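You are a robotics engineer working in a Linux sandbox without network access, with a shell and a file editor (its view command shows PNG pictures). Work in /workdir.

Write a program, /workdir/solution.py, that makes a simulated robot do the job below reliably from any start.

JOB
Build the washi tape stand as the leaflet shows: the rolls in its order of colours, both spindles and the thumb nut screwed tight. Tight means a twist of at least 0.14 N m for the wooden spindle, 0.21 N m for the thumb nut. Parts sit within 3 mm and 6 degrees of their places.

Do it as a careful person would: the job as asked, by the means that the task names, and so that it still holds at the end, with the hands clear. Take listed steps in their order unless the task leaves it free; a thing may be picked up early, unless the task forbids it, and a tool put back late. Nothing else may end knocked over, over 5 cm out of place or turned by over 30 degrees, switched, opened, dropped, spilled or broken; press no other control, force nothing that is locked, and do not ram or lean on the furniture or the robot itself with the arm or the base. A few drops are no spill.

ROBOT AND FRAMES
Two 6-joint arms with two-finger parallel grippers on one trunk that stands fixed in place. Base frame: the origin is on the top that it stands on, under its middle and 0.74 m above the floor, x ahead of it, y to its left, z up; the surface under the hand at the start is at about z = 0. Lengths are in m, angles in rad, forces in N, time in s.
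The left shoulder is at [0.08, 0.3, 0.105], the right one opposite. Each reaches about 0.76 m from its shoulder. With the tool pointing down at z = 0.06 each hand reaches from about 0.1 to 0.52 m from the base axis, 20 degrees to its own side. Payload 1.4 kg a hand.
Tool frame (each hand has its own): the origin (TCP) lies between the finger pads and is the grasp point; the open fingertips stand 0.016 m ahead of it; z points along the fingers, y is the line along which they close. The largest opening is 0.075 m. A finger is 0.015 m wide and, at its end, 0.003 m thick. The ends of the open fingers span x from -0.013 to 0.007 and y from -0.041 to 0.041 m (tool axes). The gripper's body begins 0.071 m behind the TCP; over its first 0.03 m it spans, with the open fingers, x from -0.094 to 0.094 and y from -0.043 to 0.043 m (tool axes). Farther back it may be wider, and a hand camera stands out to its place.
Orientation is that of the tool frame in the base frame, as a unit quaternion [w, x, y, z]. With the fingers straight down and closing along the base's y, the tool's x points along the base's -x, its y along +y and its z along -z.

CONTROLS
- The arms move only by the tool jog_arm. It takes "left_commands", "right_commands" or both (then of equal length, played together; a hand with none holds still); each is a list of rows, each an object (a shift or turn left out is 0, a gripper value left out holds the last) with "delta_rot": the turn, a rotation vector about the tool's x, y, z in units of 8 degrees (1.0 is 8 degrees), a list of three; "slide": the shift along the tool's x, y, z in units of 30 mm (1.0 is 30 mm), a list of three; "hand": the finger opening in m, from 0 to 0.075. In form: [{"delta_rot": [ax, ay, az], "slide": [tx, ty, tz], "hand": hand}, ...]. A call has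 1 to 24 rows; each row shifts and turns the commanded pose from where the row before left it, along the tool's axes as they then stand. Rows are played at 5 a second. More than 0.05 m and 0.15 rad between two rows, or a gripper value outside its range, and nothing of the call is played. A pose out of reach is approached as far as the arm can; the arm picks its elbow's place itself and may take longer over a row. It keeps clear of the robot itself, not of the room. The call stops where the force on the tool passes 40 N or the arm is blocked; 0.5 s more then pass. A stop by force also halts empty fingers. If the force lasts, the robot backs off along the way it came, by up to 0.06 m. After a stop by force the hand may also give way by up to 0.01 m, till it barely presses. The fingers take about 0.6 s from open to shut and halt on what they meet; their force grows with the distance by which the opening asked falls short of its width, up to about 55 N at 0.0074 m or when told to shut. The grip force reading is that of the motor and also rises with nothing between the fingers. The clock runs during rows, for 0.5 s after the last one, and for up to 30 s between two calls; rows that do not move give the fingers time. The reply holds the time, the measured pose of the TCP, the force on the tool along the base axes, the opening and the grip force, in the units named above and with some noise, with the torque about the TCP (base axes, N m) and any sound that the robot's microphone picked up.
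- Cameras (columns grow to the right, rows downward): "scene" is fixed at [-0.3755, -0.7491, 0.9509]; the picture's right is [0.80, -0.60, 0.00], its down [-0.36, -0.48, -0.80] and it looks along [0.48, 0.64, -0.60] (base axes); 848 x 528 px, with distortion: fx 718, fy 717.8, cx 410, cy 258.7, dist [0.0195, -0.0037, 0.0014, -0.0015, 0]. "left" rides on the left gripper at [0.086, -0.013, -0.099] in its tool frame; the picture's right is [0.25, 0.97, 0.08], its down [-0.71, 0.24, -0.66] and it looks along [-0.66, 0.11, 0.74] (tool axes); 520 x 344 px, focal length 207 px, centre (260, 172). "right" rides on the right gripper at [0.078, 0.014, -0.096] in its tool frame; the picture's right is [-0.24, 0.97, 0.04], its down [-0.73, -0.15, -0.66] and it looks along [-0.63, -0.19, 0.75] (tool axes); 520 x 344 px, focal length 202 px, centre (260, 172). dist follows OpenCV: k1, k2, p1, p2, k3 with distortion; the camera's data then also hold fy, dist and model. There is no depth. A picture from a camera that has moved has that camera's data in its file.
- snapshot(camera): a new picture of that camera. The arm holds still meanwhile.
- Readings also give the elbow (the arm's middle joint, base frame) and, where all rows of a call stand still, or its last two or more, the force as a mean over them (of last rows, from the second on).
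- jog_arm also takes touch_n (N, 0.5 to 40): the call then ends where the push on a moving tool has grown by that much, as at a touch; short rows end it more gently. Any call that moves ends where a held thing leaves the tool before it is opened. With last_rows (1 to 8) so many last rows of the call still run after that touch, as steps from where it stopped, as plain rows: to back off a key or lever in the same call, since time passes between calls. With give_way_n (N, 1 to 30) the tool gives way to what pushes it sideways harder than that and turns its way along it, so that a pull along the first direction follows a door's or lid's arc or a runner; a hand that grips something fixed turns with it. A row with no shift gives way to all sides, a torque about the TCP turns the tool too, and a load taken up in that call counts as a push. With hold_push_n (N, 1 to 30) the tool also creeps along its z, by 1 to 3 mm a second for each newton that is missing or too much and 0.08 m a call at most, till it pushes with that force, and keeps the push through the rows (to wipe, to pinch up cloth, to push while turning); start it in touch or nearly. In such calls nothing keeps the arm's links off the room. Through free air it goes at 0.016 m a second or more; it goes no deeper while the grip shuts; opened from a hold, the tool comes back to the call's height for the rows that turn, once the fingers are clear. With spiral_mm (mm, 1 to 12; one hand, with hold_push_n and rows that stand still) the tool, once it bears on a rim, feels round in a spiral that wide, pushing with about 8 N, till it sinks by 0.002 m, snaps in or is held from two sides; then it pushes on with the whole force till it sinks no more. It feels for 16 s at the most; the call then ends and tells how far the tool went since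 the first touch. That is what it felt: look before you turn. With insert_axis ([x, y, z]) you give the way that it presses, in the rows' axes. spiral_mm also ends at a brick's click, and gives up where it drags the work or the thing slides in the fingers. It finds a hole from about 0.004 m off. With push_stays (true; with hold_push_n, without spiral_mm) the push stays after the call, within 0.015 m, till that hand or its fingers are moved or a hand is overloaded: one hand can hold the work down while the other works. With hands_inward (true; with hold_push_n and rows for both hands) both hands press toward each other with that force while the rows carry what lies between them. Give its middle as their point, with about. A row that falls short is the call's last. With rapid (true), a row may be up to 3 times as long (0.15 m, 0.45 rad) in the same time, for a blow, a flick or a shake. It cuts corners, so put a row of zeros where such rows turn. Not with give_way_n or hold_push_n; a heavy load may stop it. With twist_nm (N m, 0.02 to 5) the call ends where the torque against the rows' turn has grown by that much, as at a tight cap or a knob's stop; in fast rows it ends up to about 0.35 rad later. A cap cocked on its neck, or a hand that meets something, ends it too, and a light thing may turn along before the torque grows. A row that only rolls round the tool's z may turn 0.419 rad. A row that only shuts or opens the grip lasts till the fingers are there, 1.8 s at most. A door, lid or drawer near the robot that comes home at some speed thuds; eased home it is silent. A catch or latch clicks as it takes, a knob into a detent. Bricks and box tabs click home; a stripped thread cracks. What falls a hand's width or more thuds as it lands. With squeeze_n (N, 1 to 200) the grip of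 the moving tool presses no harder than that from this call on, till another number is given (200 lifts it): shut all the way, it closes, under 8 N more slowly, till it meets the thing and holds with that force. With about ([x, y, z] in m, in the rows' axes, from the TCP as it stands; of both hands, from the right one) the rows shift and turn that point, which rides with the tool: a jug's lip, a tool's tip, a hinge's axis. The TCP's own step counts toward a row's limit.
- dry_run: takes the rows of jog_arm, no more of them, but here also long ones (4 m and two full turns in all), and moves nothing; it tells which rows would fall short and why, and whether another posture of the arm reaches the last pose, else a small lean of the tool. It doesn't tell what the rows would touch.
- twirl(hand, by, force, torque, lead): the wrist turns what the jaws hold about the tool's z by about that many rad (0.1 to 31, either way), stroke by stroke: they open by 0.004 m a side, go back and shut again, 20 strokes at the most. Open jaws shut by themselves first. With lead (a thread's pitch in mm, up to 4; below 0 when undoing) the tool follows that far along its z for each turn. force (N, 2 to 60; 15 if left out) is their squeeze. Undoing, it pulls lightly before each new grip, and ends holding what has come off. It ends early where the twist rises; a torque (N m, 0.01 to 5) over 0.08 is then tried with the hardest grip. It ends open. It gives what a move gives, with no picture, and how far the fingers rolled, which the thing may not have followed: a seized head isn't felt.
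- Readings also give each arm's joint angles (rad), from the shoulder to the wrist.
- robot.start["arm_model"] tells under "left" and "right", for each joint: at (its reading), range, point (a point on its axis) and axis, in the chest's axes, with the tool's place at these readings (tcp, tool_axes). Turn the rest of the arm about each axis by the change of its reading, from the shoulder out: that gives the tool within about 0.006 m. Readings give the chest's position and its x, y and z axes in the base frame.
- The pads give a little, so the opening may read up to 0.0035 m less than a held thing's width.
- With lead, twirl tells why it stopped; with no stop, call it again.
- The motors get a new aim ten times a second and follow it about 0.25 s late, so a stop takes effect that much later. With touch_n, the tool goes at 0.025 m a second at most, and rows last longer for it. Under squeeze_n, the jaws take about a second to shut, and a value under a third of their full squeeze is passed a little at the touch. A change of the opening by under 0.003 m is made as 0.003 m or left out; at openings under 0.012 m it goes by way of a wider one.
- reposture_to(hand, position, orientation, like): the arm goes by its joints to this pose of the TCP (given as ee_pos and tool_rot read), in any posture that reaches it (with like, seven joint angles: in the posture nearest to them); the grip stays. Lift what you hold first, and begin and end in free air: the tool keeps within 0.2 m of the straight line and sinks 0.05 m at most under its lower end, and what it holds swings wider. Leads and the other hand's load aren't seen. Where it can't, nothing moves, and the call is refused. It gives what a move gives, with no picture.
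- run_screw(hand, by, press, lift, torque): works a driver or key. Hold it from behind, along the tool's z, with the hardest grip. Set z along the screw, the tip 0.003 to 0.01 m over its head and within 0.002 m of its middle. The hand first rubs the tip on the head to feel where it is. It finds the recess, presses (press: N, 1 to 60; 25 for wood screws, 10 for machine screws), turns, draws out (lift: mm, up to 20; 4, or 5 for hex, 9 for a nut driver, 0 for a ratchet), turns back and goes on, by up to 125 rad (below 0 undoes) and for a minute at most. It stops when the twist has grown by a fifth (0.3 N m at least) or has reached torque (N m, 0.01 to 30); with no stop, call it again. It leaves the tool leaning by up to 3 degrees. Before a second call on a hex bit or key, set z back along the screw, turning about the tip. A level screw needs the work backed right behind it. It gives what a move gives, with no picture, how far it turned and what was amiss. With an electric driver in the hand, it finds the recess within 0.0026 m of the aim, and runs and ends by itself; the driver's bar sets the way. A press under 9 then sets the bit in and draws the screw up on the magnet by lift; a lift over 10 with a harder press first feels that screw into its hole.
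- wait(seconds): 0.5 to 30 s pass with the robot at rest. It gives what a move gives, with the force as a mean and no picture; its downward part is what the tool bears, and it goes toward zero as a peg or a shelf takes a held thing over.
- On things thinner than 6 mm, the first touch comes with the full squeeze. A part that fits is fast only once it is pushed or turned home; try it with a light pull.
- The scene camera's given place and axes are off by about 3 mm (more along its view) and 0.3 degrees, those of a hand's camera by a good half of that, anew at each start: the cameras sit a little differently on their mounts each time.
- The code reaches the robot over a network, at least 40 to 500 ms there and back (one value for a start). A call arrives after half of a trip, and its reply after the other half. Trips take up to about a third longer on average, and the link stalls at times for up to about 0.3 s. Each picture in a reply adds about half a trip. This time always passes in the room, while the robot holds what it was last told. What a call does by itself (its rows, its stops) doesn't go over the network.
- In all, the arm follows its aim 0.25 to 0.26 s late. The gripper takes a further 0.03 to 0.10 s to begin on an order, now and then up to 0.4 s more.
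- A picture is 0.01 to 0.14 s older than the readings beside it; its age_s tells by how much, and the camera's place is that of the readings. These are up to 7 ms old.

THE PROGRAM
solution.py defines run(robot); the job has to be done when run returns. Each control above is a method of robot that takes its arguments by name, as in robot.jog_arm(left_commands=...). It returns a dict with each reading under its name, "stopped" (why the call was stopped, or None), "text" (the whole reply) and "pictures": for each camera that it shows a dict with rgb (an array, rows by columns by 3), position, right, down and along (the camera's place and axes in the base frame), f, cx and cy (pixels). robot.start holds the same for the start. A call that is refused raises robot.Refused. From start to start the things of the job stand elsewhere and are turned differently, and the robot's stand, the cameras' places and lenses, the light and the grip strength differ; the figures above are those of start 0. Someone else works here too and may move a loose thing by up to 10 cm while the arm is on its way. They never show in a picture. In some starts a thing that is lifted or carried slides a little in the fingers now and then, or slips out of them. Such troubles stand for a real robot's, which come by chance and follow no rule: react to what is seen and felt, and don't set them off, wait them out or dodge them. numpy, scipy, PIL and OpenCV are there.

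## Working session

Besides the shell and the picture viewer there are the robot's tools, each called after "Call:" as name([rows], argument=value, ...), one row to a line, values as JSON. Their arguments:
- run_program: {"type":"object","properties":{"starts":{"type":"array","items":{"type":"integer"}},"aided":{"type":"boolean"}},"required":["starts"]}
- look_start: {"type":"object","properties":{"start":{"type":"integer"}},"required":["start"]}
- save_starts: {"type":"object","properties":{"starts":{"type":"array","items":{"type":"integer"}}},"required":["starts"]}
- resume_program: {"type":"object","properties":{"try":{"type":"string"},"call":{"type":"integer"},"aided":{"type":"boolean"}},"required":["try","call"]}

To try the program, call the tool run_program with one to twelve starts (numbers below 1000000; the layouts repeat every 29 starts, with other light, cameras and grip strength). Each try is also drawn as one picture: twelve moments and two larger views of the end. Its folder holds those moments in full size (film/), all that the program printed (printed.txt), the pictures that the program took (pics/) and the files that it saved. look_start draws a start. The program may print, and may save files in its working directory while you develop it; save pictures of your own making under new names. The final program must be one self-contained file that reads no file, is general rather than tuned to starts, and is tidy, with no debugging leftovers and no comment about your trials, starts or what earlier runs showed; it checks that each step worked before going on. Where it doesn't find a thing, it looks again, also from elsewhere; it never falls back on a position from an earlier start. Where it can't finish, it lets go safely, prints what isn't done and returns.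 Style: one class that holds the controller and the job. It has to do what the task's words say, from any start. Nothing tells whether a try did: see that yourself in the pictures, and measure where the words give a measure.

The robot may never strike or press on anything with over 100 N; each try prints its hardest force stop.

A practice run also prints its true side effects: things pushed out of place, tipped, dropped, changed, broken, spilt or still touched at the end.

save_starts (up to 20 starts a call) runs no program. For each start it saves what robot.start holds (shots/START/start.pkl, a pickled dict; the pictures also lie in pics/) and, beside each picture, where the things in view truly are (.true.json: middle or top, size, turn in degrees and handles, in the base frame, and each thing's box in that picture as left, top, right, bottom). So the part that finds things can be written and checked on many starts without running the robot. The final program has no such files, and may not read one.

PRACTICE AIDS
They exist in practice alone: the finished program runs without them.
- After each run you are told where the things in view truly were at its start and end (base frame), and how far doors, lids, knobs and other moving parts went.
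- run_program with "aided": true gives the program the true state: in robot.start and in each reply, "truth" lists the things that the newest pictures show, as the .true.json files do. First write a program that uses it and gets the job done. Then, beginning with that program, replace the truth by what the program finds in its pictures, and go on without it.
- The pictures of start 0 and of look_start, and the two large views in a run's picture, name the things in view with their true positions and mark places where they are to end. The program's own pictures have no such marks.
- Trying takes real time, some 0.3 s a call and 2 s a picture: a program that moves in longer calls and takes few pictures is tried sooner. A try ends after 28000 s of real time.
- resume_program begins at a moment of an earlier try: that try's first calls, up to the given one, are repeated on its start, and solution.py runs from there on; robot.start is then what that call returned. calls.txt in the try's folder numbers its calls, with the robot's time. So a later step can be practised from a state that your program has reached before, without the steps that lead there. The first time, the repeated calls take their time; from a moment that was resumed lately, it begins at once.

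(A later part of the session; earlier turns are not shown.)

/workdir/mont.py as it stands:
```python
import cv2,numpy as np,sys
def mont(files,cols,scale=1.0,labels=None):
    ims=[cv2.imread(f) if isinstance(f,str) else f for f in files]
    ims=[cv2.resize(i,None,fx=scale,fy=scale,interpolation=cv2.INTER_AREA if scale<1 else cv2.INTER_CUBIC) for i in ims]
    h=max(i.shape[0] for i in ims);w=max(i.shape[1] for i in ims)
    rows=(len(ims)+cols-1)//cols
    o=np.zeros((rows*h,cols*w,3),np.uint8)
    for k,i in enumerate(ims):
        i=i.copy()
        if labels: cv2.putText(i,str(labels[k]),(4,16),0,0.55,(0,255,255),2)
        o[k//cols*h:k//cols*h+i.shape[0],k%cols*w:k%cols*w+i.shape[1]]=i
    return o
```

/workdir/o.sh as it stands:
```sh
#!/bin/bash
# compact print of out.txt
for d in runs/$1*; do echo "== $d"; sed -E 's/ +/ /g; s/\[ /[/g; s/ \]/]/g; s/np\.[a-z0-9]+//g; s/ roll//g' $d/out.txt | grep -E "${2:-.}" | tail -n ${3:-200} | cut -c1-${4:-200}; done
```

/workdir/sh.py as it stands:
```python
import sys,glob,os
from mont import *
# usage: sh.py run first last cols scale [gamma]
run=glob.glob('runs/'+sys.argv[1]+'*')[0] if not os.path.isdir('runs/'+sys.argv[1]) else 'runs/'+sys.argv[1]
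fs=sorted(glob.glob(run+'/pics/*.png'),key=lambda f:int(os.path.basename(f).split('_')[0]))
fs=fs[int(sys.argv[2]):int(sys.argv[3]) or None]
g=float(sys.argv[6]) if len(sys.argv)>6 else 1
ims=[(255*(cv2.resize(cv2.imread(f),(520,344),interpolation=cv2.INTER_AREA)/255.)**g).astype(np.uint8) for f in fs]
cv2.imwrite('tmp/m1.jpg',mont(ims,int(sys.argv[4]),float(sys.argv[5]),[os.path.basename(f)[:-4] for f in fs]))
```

Call:
run_program(starts=[100,101,102,103,104,105,106,107,108,109,110,111], aided=true)

```text
start 100: the program ran to its end; ended at 40 s after 29 calls; force stops 0; side effects: none; picture: runs/016_start100/film.png
truly, at the start (base frame, m): iron stand base middle [0.284, 0.071, 0.045], turned 176.0 degrees; brass tube middle [0.227, -0.006, 0.026], turned -45.0 degrees; red dotty washi roll middle [0.475, 0.079, 0.002], turned 11.0 degrees; orange dotty washi roll middle [0.47, -0.171, 0.002], turned -126.0 degrees; yellow dotty washi roll middle [0.362, -0.015, 0.002], turned -143.0 degrees; green dotty washi roll middle [0.277, 0.33, 0.002], turned 54.0 degrees; teal dotty washi roll middle [0.374, -0.077, 0.002], turned 28.0 degrees; blue dotty washi roll middle [0.268, 0.234, 0.002], turned -106.0 degrees; purple dotty washi roll middle [0.164, 0.264, 0.002], turned 79.0 degrees; pink dotty washi roll middle [0.372, -0.139, 0.002], turned 16.0 degrees; keeper bar middle [0.349, 0.279, -0.001], turned 107.0 degrees; wooden spindle middle [0.448, 0.246, 0.008], turned -66.0 degrees; wooden spindle middle [0.437, 0.125, 0.008], turned 58.0 degrees; thumb nut middle [0.121, 0.182, 0.001], turned -69.0 degrees; brass press cap middle [0.39, -0.33, 0.001], turned 62.0 degrees; brass press cap middle [0.338, -0.274, 0.001], turned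 126.0 degrees
truly, at the end (base frame, m): iron stand base middle [0.284, 0.071, 0.045], turned 176.0 degrees; brass tube middle [0.227, -0.006, 0.026], turned -45.0 degrees; red dotty washi roll middle [0.475, 0.079, 0.002], turned 11.0 degrees; orange dotty washi roll middle [0.47, -0.171, 0.002], turned -126.0 degrees; yellow dotty washi roll middle [0.362, -0.015, 0.002], turned -143.0 degrees; green dotty washi roll middle [0.277, 0.33, 0.002], turned 54.0 degrees; teal dotty washi roll middle [0.374, -0.077, 0.002], turned 28.0 degrees; blue dotty washi roll middle [0.268, 0.234, 0.002], turned -106.0 degrees; purple dotty washi roll middle [0.164, 0.264, 0.002], turned 79.0 degrees; pink dotty washi roll middle [0.372, -0.139, 0.002], turned 16.0 degrees; keeper bar middle [0.349, 0.279, -0.001], turned 107.0 degrees; wooden spindle middle [0.448, 0.246, 0.008], turned -66.0 degrees; wooden spindle middle [0.437, 0.125, 0.008], turned 58.0 degrees; thumb nut middle [0.121, 0.182, 0.001], turned -69.0 degrees; pink disc charm middle [0.269, -0.409, -0.001], turned -87.0 degrees; yellow star charm middle [0.245, -0.331, -0.001], turned -81.0 degrees

start 101: the program ran to its end; ended at 43 s after 28 calls; force stops 0; side effects: none; picture: runs/016_start101/film.png
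truly, at the start (base frame, m): iron stand base middle [0.352, 0.241, 0.043], turned 35.0 degrees; brass tube middle [0.262, 0.095, 0.025], turned -85.0 degrees; red dotty washi roll middle [0.294, -0.108, 0.0], turned 119.0 degrees; orange dotty washi roll middle [0.301, 0.423, 0.0], turned 170.0 degrees; yellow dotty washi roll middle [0.466, 0.384, 0.0], turned -138.0 degrees; green dotty washi roll middle [0.151, 0.321, 0.0], turned -120.0 degrees; teal dotty washi roll middle [0.509, -0.123, 0.0], turned -168.0 degrees; blue dotty washi roll middle [0.132, -0.091, 0.0], turned -17.0 degrees; purple dotty washi roll middle [0.467, -0.058, 0.0], turned 91.0 degrees; pink dotty washi roll middle [0.403, -0.029, 0.0], turned 76.0 degrees; keeper bar middle [0.352, 0.344, -0.002], turned -165.0 degrees; wooden spindle middle [0.37, 0.079, 0.007], turned 15.0 degrees; wooden spindle middle [0.142, 0.137, 0.007], turned 37.0 degrees; brass press cap middle [0.416, -0.255, -0.001], turned 118.0 degrees; starry backing board middle [0.446, -0.341, 0.006], turned -97.0 degrees; brass press cap middle [0.361, -0.211, -0.001], turned 148.0 degrees
truly, at the end (base frame, m): iron stand base middle [0.352, 0.241, 0.043], turned 35.0 degrees; brass tube middle [0.262, 0.095, 0.025], turned -85.0 degrees; red dotty washi roll middle [0.294, -0.108, 0.0], turned 119.0 degrees; orange dotty washi roll middle [0.301, 0.423, 0.0], turned 170.0 degrees; yellow dotty washi roll middle [0.466, 0.384, 0.0], turned -138.0 degrees; green dotty washi roll middle [0.151, 0.321, 0.0], turned -120.0 degrees; teal dotty washi roll middle [0.509, -0.123, 0.0], turned -168.0 degrees; blue dotty washi roll middle [0.132, -0.091, 0.0], turned -17.0 degrees; purple dotty washi roll middle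 [0.467, -0.058, 0.0], turned 91.0 degrees; pink dotty washi roll middle [0.403, -0.029, 0.0], turned 76.0 degrees; keeper bar middle [0.352, 0.344, -0.002], turned -165.0 degrees; wooden spindle middle [0.37, 0.079, 0.007], turned 15.0 degrees; wooden spindle middle [0.142, 0.137, 0.007], turned 37.0 degrees; thumb nut middle [0.292, 0.131, 0.0], turned -19.0 degrees; pink disc charm middle [0.215, -0.317, -0.003], turned -61.0 degrees; thick spacer frame middle [0.287, -0.592, 0.012], turned -86.0 degrees

start 102: the program ran to its end; ended at 46 s after 30 calls; force stops 0; side effects: none; picture: runs/016_start102/film.png
truly, at the start (base frame, m): iron stand base middle [0.352, 0.358, 0.05], turned -112.0 degrees; brass tube middle [0.26, 0.29, 0.031], turned -90.0 degrees; red dotty washi roll middle [0.301, 0.19, 0.006], turned 158.0 degrees; orange dotty washi roll middle [0.428, 0.215, 0.006], turned -7.0 degrees; yellow dotty washi roll middle [0.422, 0.463, 0.006], turned -164.0 degrees; green dotty washi roll middle [0.197, 0.299, 0.006], turned 68.0 degrees; teal dotty washi roll middle [0.54, 0.586, 0.006], turned -78.0 degrees; purple dotty washi roll middle [0.446, 0.551, 0.006], turned 155.0 degrees; pink dotty washi roll middle [0.393, 0.095, 0.006], turned 164.0 degrees; keeper bar middle [0.37, 0.598, 0.004], turned -97.0 degrees; wooden spindle middle [0.454, 0.078, 0.013], turned -86.0 degrees; wooden spindle middle [0.451, 0.329, 0.013], turned -141.0 degrees; thumb nut middle [0.215, 0.163, 0.006], turned 41.0 degrees; teal front frame middle [0.425, -0.406, 0.015], turned -91.0 degrees; plaque back middle [0.318, -0.2, 0.027], turned -91.0 degrees; starry backing board middle [0.418, -0.173, 0.012], turned -93.0 degrees
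truly, at the end (base frame, m): iron stand base middle [0.352, 0.358, 0.05], turned -112.0 degrees; brass tube middle [0.26, 0.29, 0.031], turned -90.0 degrees; red dotty washi roll middle [0.301, 0.19, 0.006], turned 158.0 degrees; orange dotty washi roll middle [0.428, 0.215, 0.006], turned -7.0 degrees; yellow dotty washi roll middle [0.422, 0.463, 0.006], turned -164.0 degrees; green dotty washi roll middle [0.197, 0.299, 0.006], turned 68.0 degrees; teal dotty washi roll middle [0.54, 0.586, 0.006], turned -78.0 degrees; blue dotty washi roll middle [0.101, 0.419, 0.006], turned -43.0 degrees; pink dotty washi roll middle [0.393, 0.095, 0.006], turned 164.0 degrees; wooden spindle middle [0.454, 0.078, 0.013], turned -86.0 degrees; wooden spindle middle [0.451, 0.329, 0.013], turned -141.0 degrees; thumb nut middle [0.215, 0.163, 0.006], turned 41.0 degrees; brass press cap middle [0.365, -0.012, 0.005], turned 123.0 degrees; brass press cap middle [0.358, 0.055, 0.005], turned 45.0 degrees; brass press cap middle [0.404, -0.037, 0.005], turned 105.0 degrees; brass press cap middle [0.338, -0.076, 0.005], turned 58.0 degrees

start 103: the program ran to its end; ended at 55 s after 30 calls; force stops 0; side effects: none; picture: runs/016_start103/film.png
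truly, at the start (base frame, m): iron stand base middle [0.357, 0.054, 0.048], turned -101.0 degrees; brass tube middle [0.291, -0.115, 0.03], turned -84.0 degrees; red dotty washi roll middle [0.481, -0.068, 0.005], turned -138.0 degrees; orange dotty washi roll middle [0.264, 0.061, 0.005], turned 103.0 degrees; yellow dotty washi roll middle [0.193, -0.032, 0.005], turned -61.0 degrees; green dotty washi roll middle [0.476, 0.072, 0.005], turned -144.0 degrees; teal dotty washi roll middle [0.384, -0.132, 0.005], turned 133.0 degrees; blue dotty washi roll middle [0.238, 0.238, 0.005], turned -117.0 degrees; purple dotty washi roll middle [0.324, 0.247, 0.005], turned -87.0 degrees; pink dotty washi roll middle [0.178, -0.18, 0.005], turned 166.0 degrees; keeper bar middle [0.46, 0.158, 0.003], turned -14.0 degrees; wooden spindle middle [0.426, 0.25, 0.012], turned 148.0 degrees; wooden spindle middle [0.219, 0.143, 0.012], turned 30.0 degrees; thumb nut middle [0.333, -0.19, 0.005], turned 153.0 degrees; brass press cap middle [0.387, -0.26, 0.004], turned 129.0 degrees; brass press cap middle [0.415, -0.333, 0.004], turned 29.0 degrees
truly, at the end (base frame, m): iron stand base middle [0.357, 0.054, 0.048], turned -101.0 degrees; brass tube middle [0.291, -0.115, 0.03], turned -84.0 degrees; red dotty washi roll middle [0.481, -0.068, 0.005], turned -138.0 degrees; orange dotty washi roll middle [0.264, 0.061, 0.005], turned 103.0 degrees; yellow dotty washi roll middle [0.193, -0.032, 0.005], turned -61.0 degrees; green dotty washi roll middle [0.476, 0.072, 0.005], turned -144.0 degrees; teal dotty washi roll middle [0.384, -0.132, 0.005], turned 133.0 degrees; blue dotty washi roll middle [0.238, 0.238, 0.005], turned -117.0 degrees; purple dotty washi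 roll middle [0.324, 0.247, 0.005], turned -87.0 degrees; pink dotty washi roll middle [0.178, -0.18, 0.005], turned 166.0 degrees; keeper bar middle [0.46, 0.158, 0.003], turned -14.0 degrees; wooden spindle middle [0.426, 0.25, 0.012], turned 148.0 degrees; wooden spindle middle [0.219, 0.143, 0.012], turned 30.0 degrees; thumb nut middle [0.333, -0.19, 0.005], turned 153.0 degrees; pink disc charm middle [0.162, -0.433, 0.002], turned -78.0 degrees; plaque back middle [0.297, -0.484, 0.025], turned -94.0 degrees

start 104: the program ran to its end; ended at 48 s after 28 calls; force stops 0; side effects: none; picture: runs/016_start104/film.png
truly, at the start (base frame, m): iron stand base middle [0.31, 0.231, 0.044], turned -78.0 degrees; brass tube middle [0.141, 0.147, 0.026], turned -77.0 degrees; red dotty washi roll middle [0.305, 0.097, 0.001], turned -132.0 degrees; orange dotty washi roll middle [0.267, 0.017, 0.001], turned 122.0 degrees; yellow dotty washi roll middle [0.346, 0.021, 0.001], turned 42.0 degrees; green dotty washi roll middle [0.294, 0.389, 0.001], turned 121.0 degrees; teal dotty washi roll middle [0.137, 0.453, 0.001], turned -175.0 degrees; blue dotty washi roll middle [0.302, 0.473, 0.001], turned -174.0 degrees; purple dotty washi roll middle [0.416, 0.458, 0.001], turned -65.0 degrees; pink dotty washi roll middle [0.411, -0.039, 0.001], turned -41.0 degrees; keeper bar middle [0.209, 0.305, -0.002], turned 73.0 degrees; wooden spindle middle [0.404, 0.341, 0.007], turned 176.0 degrees; wooden spindle middle [0.404, 0.276, 0.007], turned -176.0 degrees; thumb nut middle [0.418, 0.155, 0.0], turned -149.0 degrees; starry backing board middle [0.425, -0.298, 0.009], turned -91.0 degrees; plaque back middle [0.3, -0.302, 0.021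], turned -88.0 degrees
truly, at the end (base frame, m): iron stand base middle [0.31, 0.231, 0.044], turned -78.0 degrees; brass tube middle [0.141, 0.147, 0.026], turned -77.0 degrees; red dotty washi roll middle [0.305, 0.097, 0.001], turned -132.0 degrees; orange dotty washi roll middle [0.267, 0.017, 0.001], turned 122.0 degrees; yellow dotty washi roll middle [0.346, 0.021, 0.001], turned 42.0 degrees; green dotty washi roll middle [0.294, 0.389, 0.001], turned 121.0 degrees; teal dotty washi roll middle [0.137, 0.453, 0.001], turned -175.0 degrees; blue dotty washi roll middle [0.302, 0.473, 0.001], turned -174.0 degrees; purple dotty washi roll middle [0.416, 0.458, 0.001], turned -65.0 degrees; pink dotty washi roll middle [0.411, -0.039, 0.001], turned -41.0 degrees; keeper bar middle [0.209, 0.305, -0.002], turned 73.0 degrees; wooden spindle middle [0.404, 0.341, 0.007], turned 176.0 degrees; wooden spindle middle [0.404, 0.276, 0.007], turned -176.0 degrees; thumb nut middle [0.418, 0.155, 0.0], turned -149.0 degrees; thick spacer frame middle [0.239, -0.51, 0.012], turned -88.0 degrees; red heart charm middle [0.186, -0.116, -0.002], turned -48.0 degrees

start 105: the program ran to its end; ended at 42 s after 29 calls; force stops 0; side effects: none; picture: runs/016_start105/film.png
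truly, at the start (base frame, m): iron stand base middle [0.394, 0.044, 0.05], turned -78.0 degrees; brass tube middle [0.234, -0.002, 0.032], turned -103.0 degrees; red dotty washi roll middle [0.18, 0.025, 0.007], turned -76.0 degrees; orange dotty washi roll middle [0.409, -0.105, 0.007], turned -178.0 degrees; yellow dotty washi roll middle [0.461, 0.189, 0.007], turned -11.0 degrees; green dotty washi roll middle [0.085, -0.072, 0.007], turned -167.0 degrees; teal dotty washi roll middle [0.479, 0.055, 0.007], turned -145.0 degrees; blue dotty washi roll middle [0.211, -0.124, 0.007], turned 149.0 degrees; purple dotty washi roll middle [0.284, 0.164, 0.007], turned -113.0 degrees; pink dotty washi roll middle [0.146, 0.193, 0.007], turned 69.0 degrees; keeper bar middle [0.337, 0.318, 0.005], turned 65.0 degrees; wooden spindle middle [0.294, 0.222, 0.014], turned 165.0 degrees; wooden spindle middle [0.482, 0.312, 0.014], turned 22.0 degrees; thumb nut middle [0.379, -0.163, 0.007], turned -26.0 degrees; brass press cap middle [0.372, -0.33, 0.006], turned 61.0 degrees; brass press cap middle [0.389, -0.245, 0.006], turned 99.0 degrees
truly, at the end (base frame, m): iron stand base middle [0.394, 0.044, 0.05], turned -78.0 degrees; brass tube middle [0.234, -0.002, 0.032], turned -103.0 degrees; red dotty washi roll middle [0.18, 0.025, 0.007], turned -76.0 degrees; orange dotty washi roll middle [0.409, -0.105, 0.007], turned -178.0 degrees; yellow dotty washi roll middle [0.461, 0.189, 0.007], turned -11.0 degrees; green dotty washi roll middle [0.085, -0.072, 0.007], turned -167.0 degrees; teal dotty washi roll middle [0.479, 0.055, 0.007], turned -145.0 degrees; purple dotty washi roll middle [0.284, 0.164, 0.007], turned -113.0 degrees; pink dotty washi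 roll middle [0.146, 0.193, 0.007], turned 69.0 degrees; keeper bar middle [0.337, 0.318, 0.005], turned 65.0 degrees; wooden spindle middle [0.294, 0.222, 0.014], turned 165.0 degrees; wooden spindle middle [0.482, 0.312, 0.014], turned 22.0 degrees; thumb nut middle [0.379, -0.163, 0.007], turned -26.0 degrees; plaque back middle [0.291, -0.427, 0.027], turned -95.0 degrees; thick spacer frame middle [0.203, -0.625, 0.019], turned -95.0 degrees; yellow star charm middle [0.2, -0.296, 0.004], turned -113.0 degrees

start 106: the program ran to its end; ended at 41 s after 28 calls; force stops 0; side effects: none; picture: runs/016_start106/film.png
truly, at the start (base frame, m): iron stand base middle [0.306, 0.095, 0.048], turned -93.0 degrees; brass tube middle [0.154, 0.041, 0.029], turned -103.0 degrees; red dotty washi roll middle [0.349, -0.077, 0.004], turned 13.0 degrees; orange dotty washi roll middle [0.127, 0.228, 0.004], turned 66.0 degrees; yellow dotty washi roll middle [0.211, -0.153, 0.004], turned -103.0 degrees; green dotty washi roll middle [0.266, -0.084, 0.004], turned 180.0 degrees; teal dotty washi roll middle [0.204, 0.255, 0.004], turned 65.0 degrees; blue dotty washi roll middle [0.214, 0.178, 0.004], turned -10.0 degrees; purple dotty washi roll middle [0.206, 0.098, 0.004], turned -100.0 degrees; pink dotty washi roll middle [0.412, 0.179, 0.004], turned -21.0 degrees; keeper bar middle [0.334, 0.309, 0.002], turned -34.0 degrees; wooden spindle middle [0.445, -0.183, 0.011], turned 43.0 degrees; wooden spindle middle [0.398, 0.123, 0.011], turned 168.0 degrees; thumb nut middle [0.156, -0.059, 0.004], turned -114.0 degrees; brass press cap middle [0.367, -0.297, 0.003], turned 124.0 degrees; starry backing board middle [0.386, -0.433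, 0.012], turned -92.0 degrees
truly, at the end (base frame, m): iron stand base middle [0.306, 0.095, 0.048], turned -93.0 degrees; brass tube middle [0.154, 0.041, 0.029], turned -103.0 degrees; red dotty washi roll middle [0.349, -0.077, 0.004], turned 13.0 degrees; orange dotty washi roll middle [0.127, 0.228, 0.004], turned 66.0 degrees; yellow dotty washi roll middle [0.211, -0.153, 0.004], turned -103.0 degrees; green dotty washi roll middle [0.266, -0.084, 0.004], turned 180.0 degrees; teal dotty washi roll middle [0.204, 0.255, 0.004], turned 65.0 degrees; blue dotty washi roll middle [0.214, 0.178, 0.004], turned -10.0 degrees; purple dotty washi roll middle [0.206, 0.098, 0.004], turned -100.0 degrees; pink dotty washi roll middle [0.412, 0.179, 0.004], turned -21.0 degrees; keeper bar middle [0.334, 0.309, 0.002], turned -34.0 degrees; wooden spindle middle [0.445, -0.183, 0.011], turned 43.0 degrees; wooden spindle middle [0.398, 0.123, 0.011], turned 168.0 degrees; thumb nut middle [0.156, -0.059, 0.004], turned -114.0 degrees; plaque back middle [0.276, -0.43, 0.025], turned -92.0 degrees; thick spacer frame middle [0.2, -0.633, 0.016], turned -92.0 degrees

start 107: the program ran to its end; ended at 50 s after 28 calls; force stops 0; side effects: none; picture: runs/016_start107/film.png
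truly, at the start (base frame, m): iron stand base middle [0.267, 0.048, 0.043], turned 173.0 degrees; brass tube middle [0.219, -0.024, 0.024], turned -109.0 degrees; red dotty washi roll middle [0.34, 0.34, -0.001], turned -167.0 degrees; orange dotty washi roll middle [0.414, 0.277, -0.001], turned 120.0 degrees; yellow dotty washi roll middle [0.244, -0.104, -0.001], turned 64.0 degrees; green dotty washi roll middle [0.433, 0.116, -0.001], turned -112.0 degrees; teal dotty washi roll middle [0.107, -0.042, -0.001], turned 113.0 degrees; blue dotty washi roll middle [0.407, 0.002, -0.001], turned -53.0 degrees; purple dotty washi roll middle [0.364, -0.131, -0.001], turned -117.0 degrees; pink dotty washi roll middle [0.333, -0.206, -0.001], turned 146.0 degrees; keeper bar middle [0.212, 0.287, -0.003], turned -41.0 degrees; wooden spindle middle [0.179, 0.193, 0.006], turned 164.0 degrees; wooden spindle middle [0.333, 0.16, 0.006], turned -94.0 degrees; thumb nut middle [0.371, -0.058, -0.001], turned -102.0 degrees; brass press cap middle [0.397, -0.324, -0.002], turned 144.0 degrees; brass press cap middle [0.408, -0.256, -0.002], turned 90.0 degrees
truly, at the end (base frame, m): iron stand base middle [0.267, 0.048, 0.043], turned 173.0 degrees; brass tube middle [0.219, -0.024, 0.024], turned -109.0 degrees; red dotty washi roll middle [0.34, 0.34, -0.001], turned -167.0 degrees; orange dotty washi roll middle [0.414, 0.277, -0.001], turned 120.0 degrees; yellow dotty washi roll middle [0.244, -0.104, -0.001], turned 64.0 degrees; green dotty washi roll middle [0.433, 0.116, -0.001], turned -112.0 degrees; teal dotty washi roll middle [0.107, -0.042, -0.001], turned 113.0 degrees; blue dotty washi roll middle [0.407, 0.002, -0.001], turned -53.0 degrees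; purple dotty washi roll middle [0.364, -0.131, -0.001], turned -117.0 degrees; keeper bar middle [0.212, 0.287, -0.003], turned -41.0 degrees; wooden spindle middle [0.179, 0.193, 0.006], turned 164.0 degrees; wooden spindle middle [0.333, 0.16, 0.006], turned -94.0 degrees; thumb nut middle [0.371, -0.058, -0.001], turned -102.0 degrees; plaque back middle [0.289, -0.455, 0.02], turned -91.0 degrees; pink disc charm middle [0.154, -0.337, -0.004], turned -41.0 degrees; thick spacer frame middle [0.215, -0.658, 0.011], turned -91.0 degrees

start 108: the program ran to its end; ended at 51 s after 29 calls; force stops 0; side effects: none; picture: runs/016_start108/film.png
truly, at the start (base frame, m): iron stand base middle [0.22, 0.041, 0.041], turned 2.0 degrees; brass tube middle [0.339, -0.041, 0.022], turned -123.0 degrees; red dotty washi roll middle [0.183, 0.251, -0.002], turned -29.0 degrees; orange dotty washi roll middle [0.258, 0.34, -0.002], turned 86.0 degrees; yellow dotty washi roll middle [0.133, 0.198, -0.002], turned 64.0 degrees; green dotty washi roll middle [0.235, 0.215, -0.002], turned 58.0 degrees; teal dotty washi roll middle [0.478, -0.015, -0.002], turned -2.0 degrees; blue dotty washi roll middle [0.407, -0.01, -0.002], turned 97.0 degrees; purple dotty washi roll middle [0.476, -0.288, -0.002], turned -173.0 degrees; pink dotty washi roll middle [0.315, -0.203, -0.002], turned -139.0 degrees; keeper bar middle [0.345, 0.231, -0.005], turned -40.0 degrees; wooden spindle middle [0.411, -0.089, 0.004], turned -163.0 degrees; wooden spindle middle [0.413, 0.079, 0.004], turned -17.0 degrees; thumb nut middle [0.404, -0.137, -0.003], turned 80.0 degrees; brass press cap middle [0.398, -0.246, -0.003], turned 79.0 degrees; brass press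 cap middle [0.392, -0.379, -0.003], turned 125.0 degrees
truly, at the end (base frame, m): iron stand base middle [0.22, 0.041, 0.041], turned 2.0 degrees; brass tube middle [0.339, -0.041, 0.022], turned -123.0 degrees; red dotty washi roll middle [0.183, 0.251, -0.002], turned -29.0 degrees; orange dotty washi roll middle [0.258, 0.34, -0.002], turned 86.0 degrees; yellow dotty washi roll middle [0.133, 0.198, -0.002], turned 64.0 degrees; green dotty washi roll middle [0.235, 0.215, -0.002], turned 58.0 degrees; teal dotty washi roll middle [0.478, -0.015, -0.002], turned -2.0 degrees; blue dotty washi roll middle [0.407, -0.01, -0.002], turned 97.0 degrees; purple dotty washi roll middle [0.476, -0.288, -0.002], turned -173.0 degrees; pink dotty washi roll middle [0.315, -0.203, -0.002], turned -139.0 degrees; keeper bar middle [0.345, 0.231, -0.005], turned -40.0 degrees; wooden spindle middle [0.411, -0.089, 0.004], turned -163.0 degrees; wooden spindle middle [0.413, 0.079, 0.004], turned -17.0 degrees; thumb nut middle [0.404, -0.137, -0.003], turned 80.0 degrees; pink disc charm middle [0.253, -0.465, -0.005], turned -143.0 degrees; yellow star charm middle [0.188, -0.36, -0.005], turned -46.0 degrees

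start 109: the program ran to its end; ended at 57 s after 30 calls; force stops 0; side effects: none; picture: runs/016_start109/film.png
truly, at the start (base frame, m): iron stand base middle [0.435, 0.019, 0.042], turned 177.0 degrees; brass tube middle [0.303, -0.009, 0.024], turned -123.0 degrees; red dotty washi roll middle [0.339, 0.284, -0.001], turned 145.0 degrees; orange dotty washi roll middle [0.42, 0.29, -0.001], turned -26.0 degrees; yellow dotty washi roll middle [0.457, 0.189, -0.001], turned -13.0 degrees; green dotty washi roll middle [0.247, 0.318, -0.001], turned -4.0 degrees; teal dotty washi roll middle [0.572, -0.128, -0.001], turned 167.0 degrees; blue dotty washi roll middle [0.242, -0.094, -0.001], turned -80.0 degrees; purple dotty washi roll middle [0.25, 0.196, -0.001], turned 22.0 degrees; pink dotty washi roll middle [0.379, -0.074, -0.001], turned -31.0 degrees; keeper bar middle [0.195, 0.253, -0.004], turned -1.0 degrees; wooden spindle middle [0.255, 0.068, 0.005], turned 47.0 degrees; wooden spindle middle [0.485, -0.069, 0.005], turned 1.0 degrees; thumb nut middle [0.344, 0.123, -0.002], turned 168.0 degrees; brass press cap middle [0.372, -0.311, -0.002], turned 147.0 degrees; brass press cap middle [0.442, -0.288, -0.002], turned 92.0 degrees
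truly, at the end (base frame, m): iron stand base middle [0.435, 0.019, 0.042], turned 177.0 degrees; brass tube middle [0.303, -0.009, 0.024], turned -123.0 degrees; red dotty washi roll middle [0.339, 0.284, -0.001], turned 145.0 degrees; orange dotty washi roll middle [0.42, 0.29, -0.001], turned -26.0 degrees; yellow dotty washi roll middle [0.457, 0.189, -0.001], turned -13.0 degrees; green dotty washi roll middle [0.247, 0.318, -0.001], turned -4.0 degrees; teal dotty washi roll middle [0.572, -0.128, -0.001], turned 167.0 degrees; blue dotty washi roll middle [0.242, -0.094, -0.001], turned -80.0 degrees; purple dotty washi roll middle [0.25, 0.196, -0.001], turned 22.0 degrees; pink dotty washi roll middle [0.379, -0.074, -0.001], turned -31.0 degrees; keeper bar middle [0.195, 0.253, -0.004], turned -1.0 degrees; wooden spindle middle [0.255, 0.068, 0.005], turned 47.0 degrees; wooden spindle middle [0.485, -0.069, 0.005], turned 1.0 degrees; thumb nut middle [0.344, 0.123, -0.002], turned 168.0 degrees; pink disc charm middle [0.227, -0.368, -0.004], turned -121.0 degrees; yellow star charm middle [0.215, -0.317, -0.004], turned -136.0 degrees

start 110: the program ran to its end; ended at 47 s after 28 calls; force stops 0; side effects: none; picture: runs/016_start110/film.png
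truly, at the start (base frame, m): iron stand base middle [0.294, 0.046, 0.043], turned 171.0 degrees; brass tube middle [0.191, 0.1, 0.024], turned -113.0 degrees; red dotty washi roll middle [0.429, 0.145, -0.001], turned -14.0 degrees; orange dotty washi roll middle [0.306, -0.051, -0.001], turned -116.0 degrees; yellow dotty washi roll middle [0.418, -0.163, -0.001], turned 139.0 degrees; green dotty washi roll middle [0.227, 0.181, -0.001], turned 8.0 degrees; teal dotty washi roll middle [0.356, 0.159, -0.001], turned -35.0 degrees; blue dotty washi roll middle [0.217, -0.038, -0.001], turned 70.0 degrees; purple dotty washi roll middle [0.091, 0.144, -0.001], turned 172.0 degrees; pink dotty washi roll middle [0.053, -0.139, -0.001], turned -101.0 degrees; keeper bar middle [0.41, 0.27, -0.003], turned -35.0 degrees; wooden spindle middle [0.324, 0.246, 0.006], turned 58.0 degrees; wooden spindle middle [0.224, -0.101, 0.006], turned 177.0 degrees; thumb nut middle [0.325, -0.101, -0.001], turned 103.0 degrees; brass press cap middle [0.348, -0.262, -0.002], turned 90.0 degrees; brass press cap middle [0.283, -0.302, -0.002], turned 65.0 degrees
truly, at the end (base frame, m): iron stand base middle [0.294, 0.046, 0.043], turned 171.0 degrees; brass tube middle [0.191, 0.1, 0.024], turned -113.0 degrees; red dotty washi roll middle [0.429, 0.145, -0.001], turned -14.0 degrees; orange dotty washi roll middle [0.306, -0.051, -0.001], turned -116.0 degrees; yellow dotty washi roll middle [0.418, -0.163, -0.001], turned 139.0 degrees; green dotty washi roll middle [0.227, 0.181, -0.001], turned 8.0 degrees; teal dotty washi roll middle [0.356, 0.159, -0.001], turned -35.0 degrees; blue dotty washi roll middle [0.217, -0.038, -0.001], turned 70.0 degrees; purple dotty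 washi roll middle [0.091, 0.144, -0.001], turned 172.0 degrees; pink dotty washi roll middle [0.053, -0.139, -0.001], turned -101.0 degrees; keeper bar middle [0.41, 0.27, -0.003], turned -35.0 degrees; wooden spindle middle [0.324, 0.246, 0.006], turned 58.0 degrees; wooden spindle middle [0.224, -0.101, 0.006], turned 177.0 degrees; thumb nut middle [0.325, -0.101, -0.001], turned 103.0 degrees; plaque back middle [0.265, -0.45, 0.02], turned -92.0 degrees; thick spacer frame middle [0.189, -0.653, 0.011], turned -92.0 degrees

start 111: the program ran to its end; ended at 51 s after 29 calls; force stops 0; side effects: none; picture: runs/016_start111/film.png
truly, at the start (base frame, m): iron stand base middle [0.314, 0.346, 0.046], turned -68.0 degrees; brass tube middle [0.229, 0.274, 0.027], turned -112.0 degrees; red dotty washi roll middle [0.283, 0.605, 0.003], turned 143.0 degrees; orange dotty washi roll middle [0.196, 0.449, 0.003], turned 178.0 degrees; yellow dotty washi roll middle [0.248, 0.128, 0.003], turned 169.0 degrees; green dotty washi roll middle [0.452, 0.119, 0.003], turned -118.0 degrees; teal dotty washi roll middle [0.034, 0.485, 0.003], turned 8.0 degrees; blue dotty washi roll middle [0.349, 0.223, 0.003], turned -65.0 degrees; purple dotty washi roll middle [0.349, 0.478, 0.003], turned 170.0 degrees; pink dotty washi roll middle [0.431, 0.557, 0.003], turned -69.0 degrees; keeper bar middle [0.076, 0.592, 0.0], turned -179.0 degrees; wooden spindle middle [0.337, 0.586, 0.009], turned 81.0 degrees; wooden spindle middle [0.456, 0.267, 0.009], turned -135.0 degrees; thumb nut middle [0.126, 0.245, 0.002], turned -80.0 degrees; clear pane middle [0.366, -0.351, 0.011], turned -85.0 degrees; teal front frame middle [0.456, -0.344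, 0.011], turned -85.0 degrees
truly, at the end (base frame, m): iron stand base middle [0.314, 0.346, 0.046], turned -68.0 degrees; brass tube middle [0.229, 0.274, 0.027], turned -112.0 degrees; red dotty washi roll middle [0.283, 0.605, 0.003], turned 143.0 degrees; orange dotty washi roll middle [0.196, 0.449, 0.003], turned 178.0 degrees; yellow dotty washi roll middle [0.248, 0.128, 0.003], turned 169.0 degrees; green dotty washi roll middle [0.452, 0.119, 0.003], turned -118.0 degrees; blue dotty washi roll middle [0.349, 0.223, 0.003], turned -65.0 degrees; purple dotty washi roll middle [0.349, 0.478, 0.003], turned 170.0 degrees; pink dotty washi roll middle [0.431, 0.557, 0.003], turned -69.0 degrees; keeper bar middle [0.076, 0.592, 0.0], turned -179.0 degrees; wooden spindle middle [0.337, 0.586, 0.009], turned 81.0 degrees; wooden spindle middle [0.456, 0.267, 0.009], turned -135.0 degrees; thumb nut middle [0.126, 0.245, 0.002], turned -80.0 degrees; yellow star charm middle [0.187, -0.021, 0.0], turned -110.0 degrees; red heart charm middle [0.286, 0.032, 0.0], turned -26.0 degrees; brass press cap middle [0.334, 0.072, 0.002], turned 69.0 degrees
```

```bash
cd /workdir && python3 sh.py 016_start100 0 0 4 0.75 && ./o.sh 016_start100 | head -14; cat runs/016*/out.txt | grep -v ^None | head
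```

```text
== runs/016_start100
None [0.03 0.01 -0.02 0.01 -0.01 0.03] 11.6
None [0.01 0. -0.03 0.02 -0.01 0.01] 13.4
None [0. -0. -0. 0.01 -0.01 -0.] 15.4
None [-0. -0.01 -0. 0.01 -0. -0.] 18.5
None [-0.01 0. -0.01 0. 0. 0.] 24.2
None [-0. 0. -0. 0. -0.01 -0.] 27.3
None [0. 0. 0. -0. -0. 0.01] 29.2
None [-0. 0. -0.01 -0. 0. 0.] 30.8
None [-0. 0. 0. -0. 0. 0.01] 33.1
None [0.01 -0.01 0. -0.01 0.01 0.02] 34.6
None [0. 0. 0. 0. 0.01 -0.] 36.4
None [-0.01 0. -0.01 0. -0. -0.01] 40.1
```

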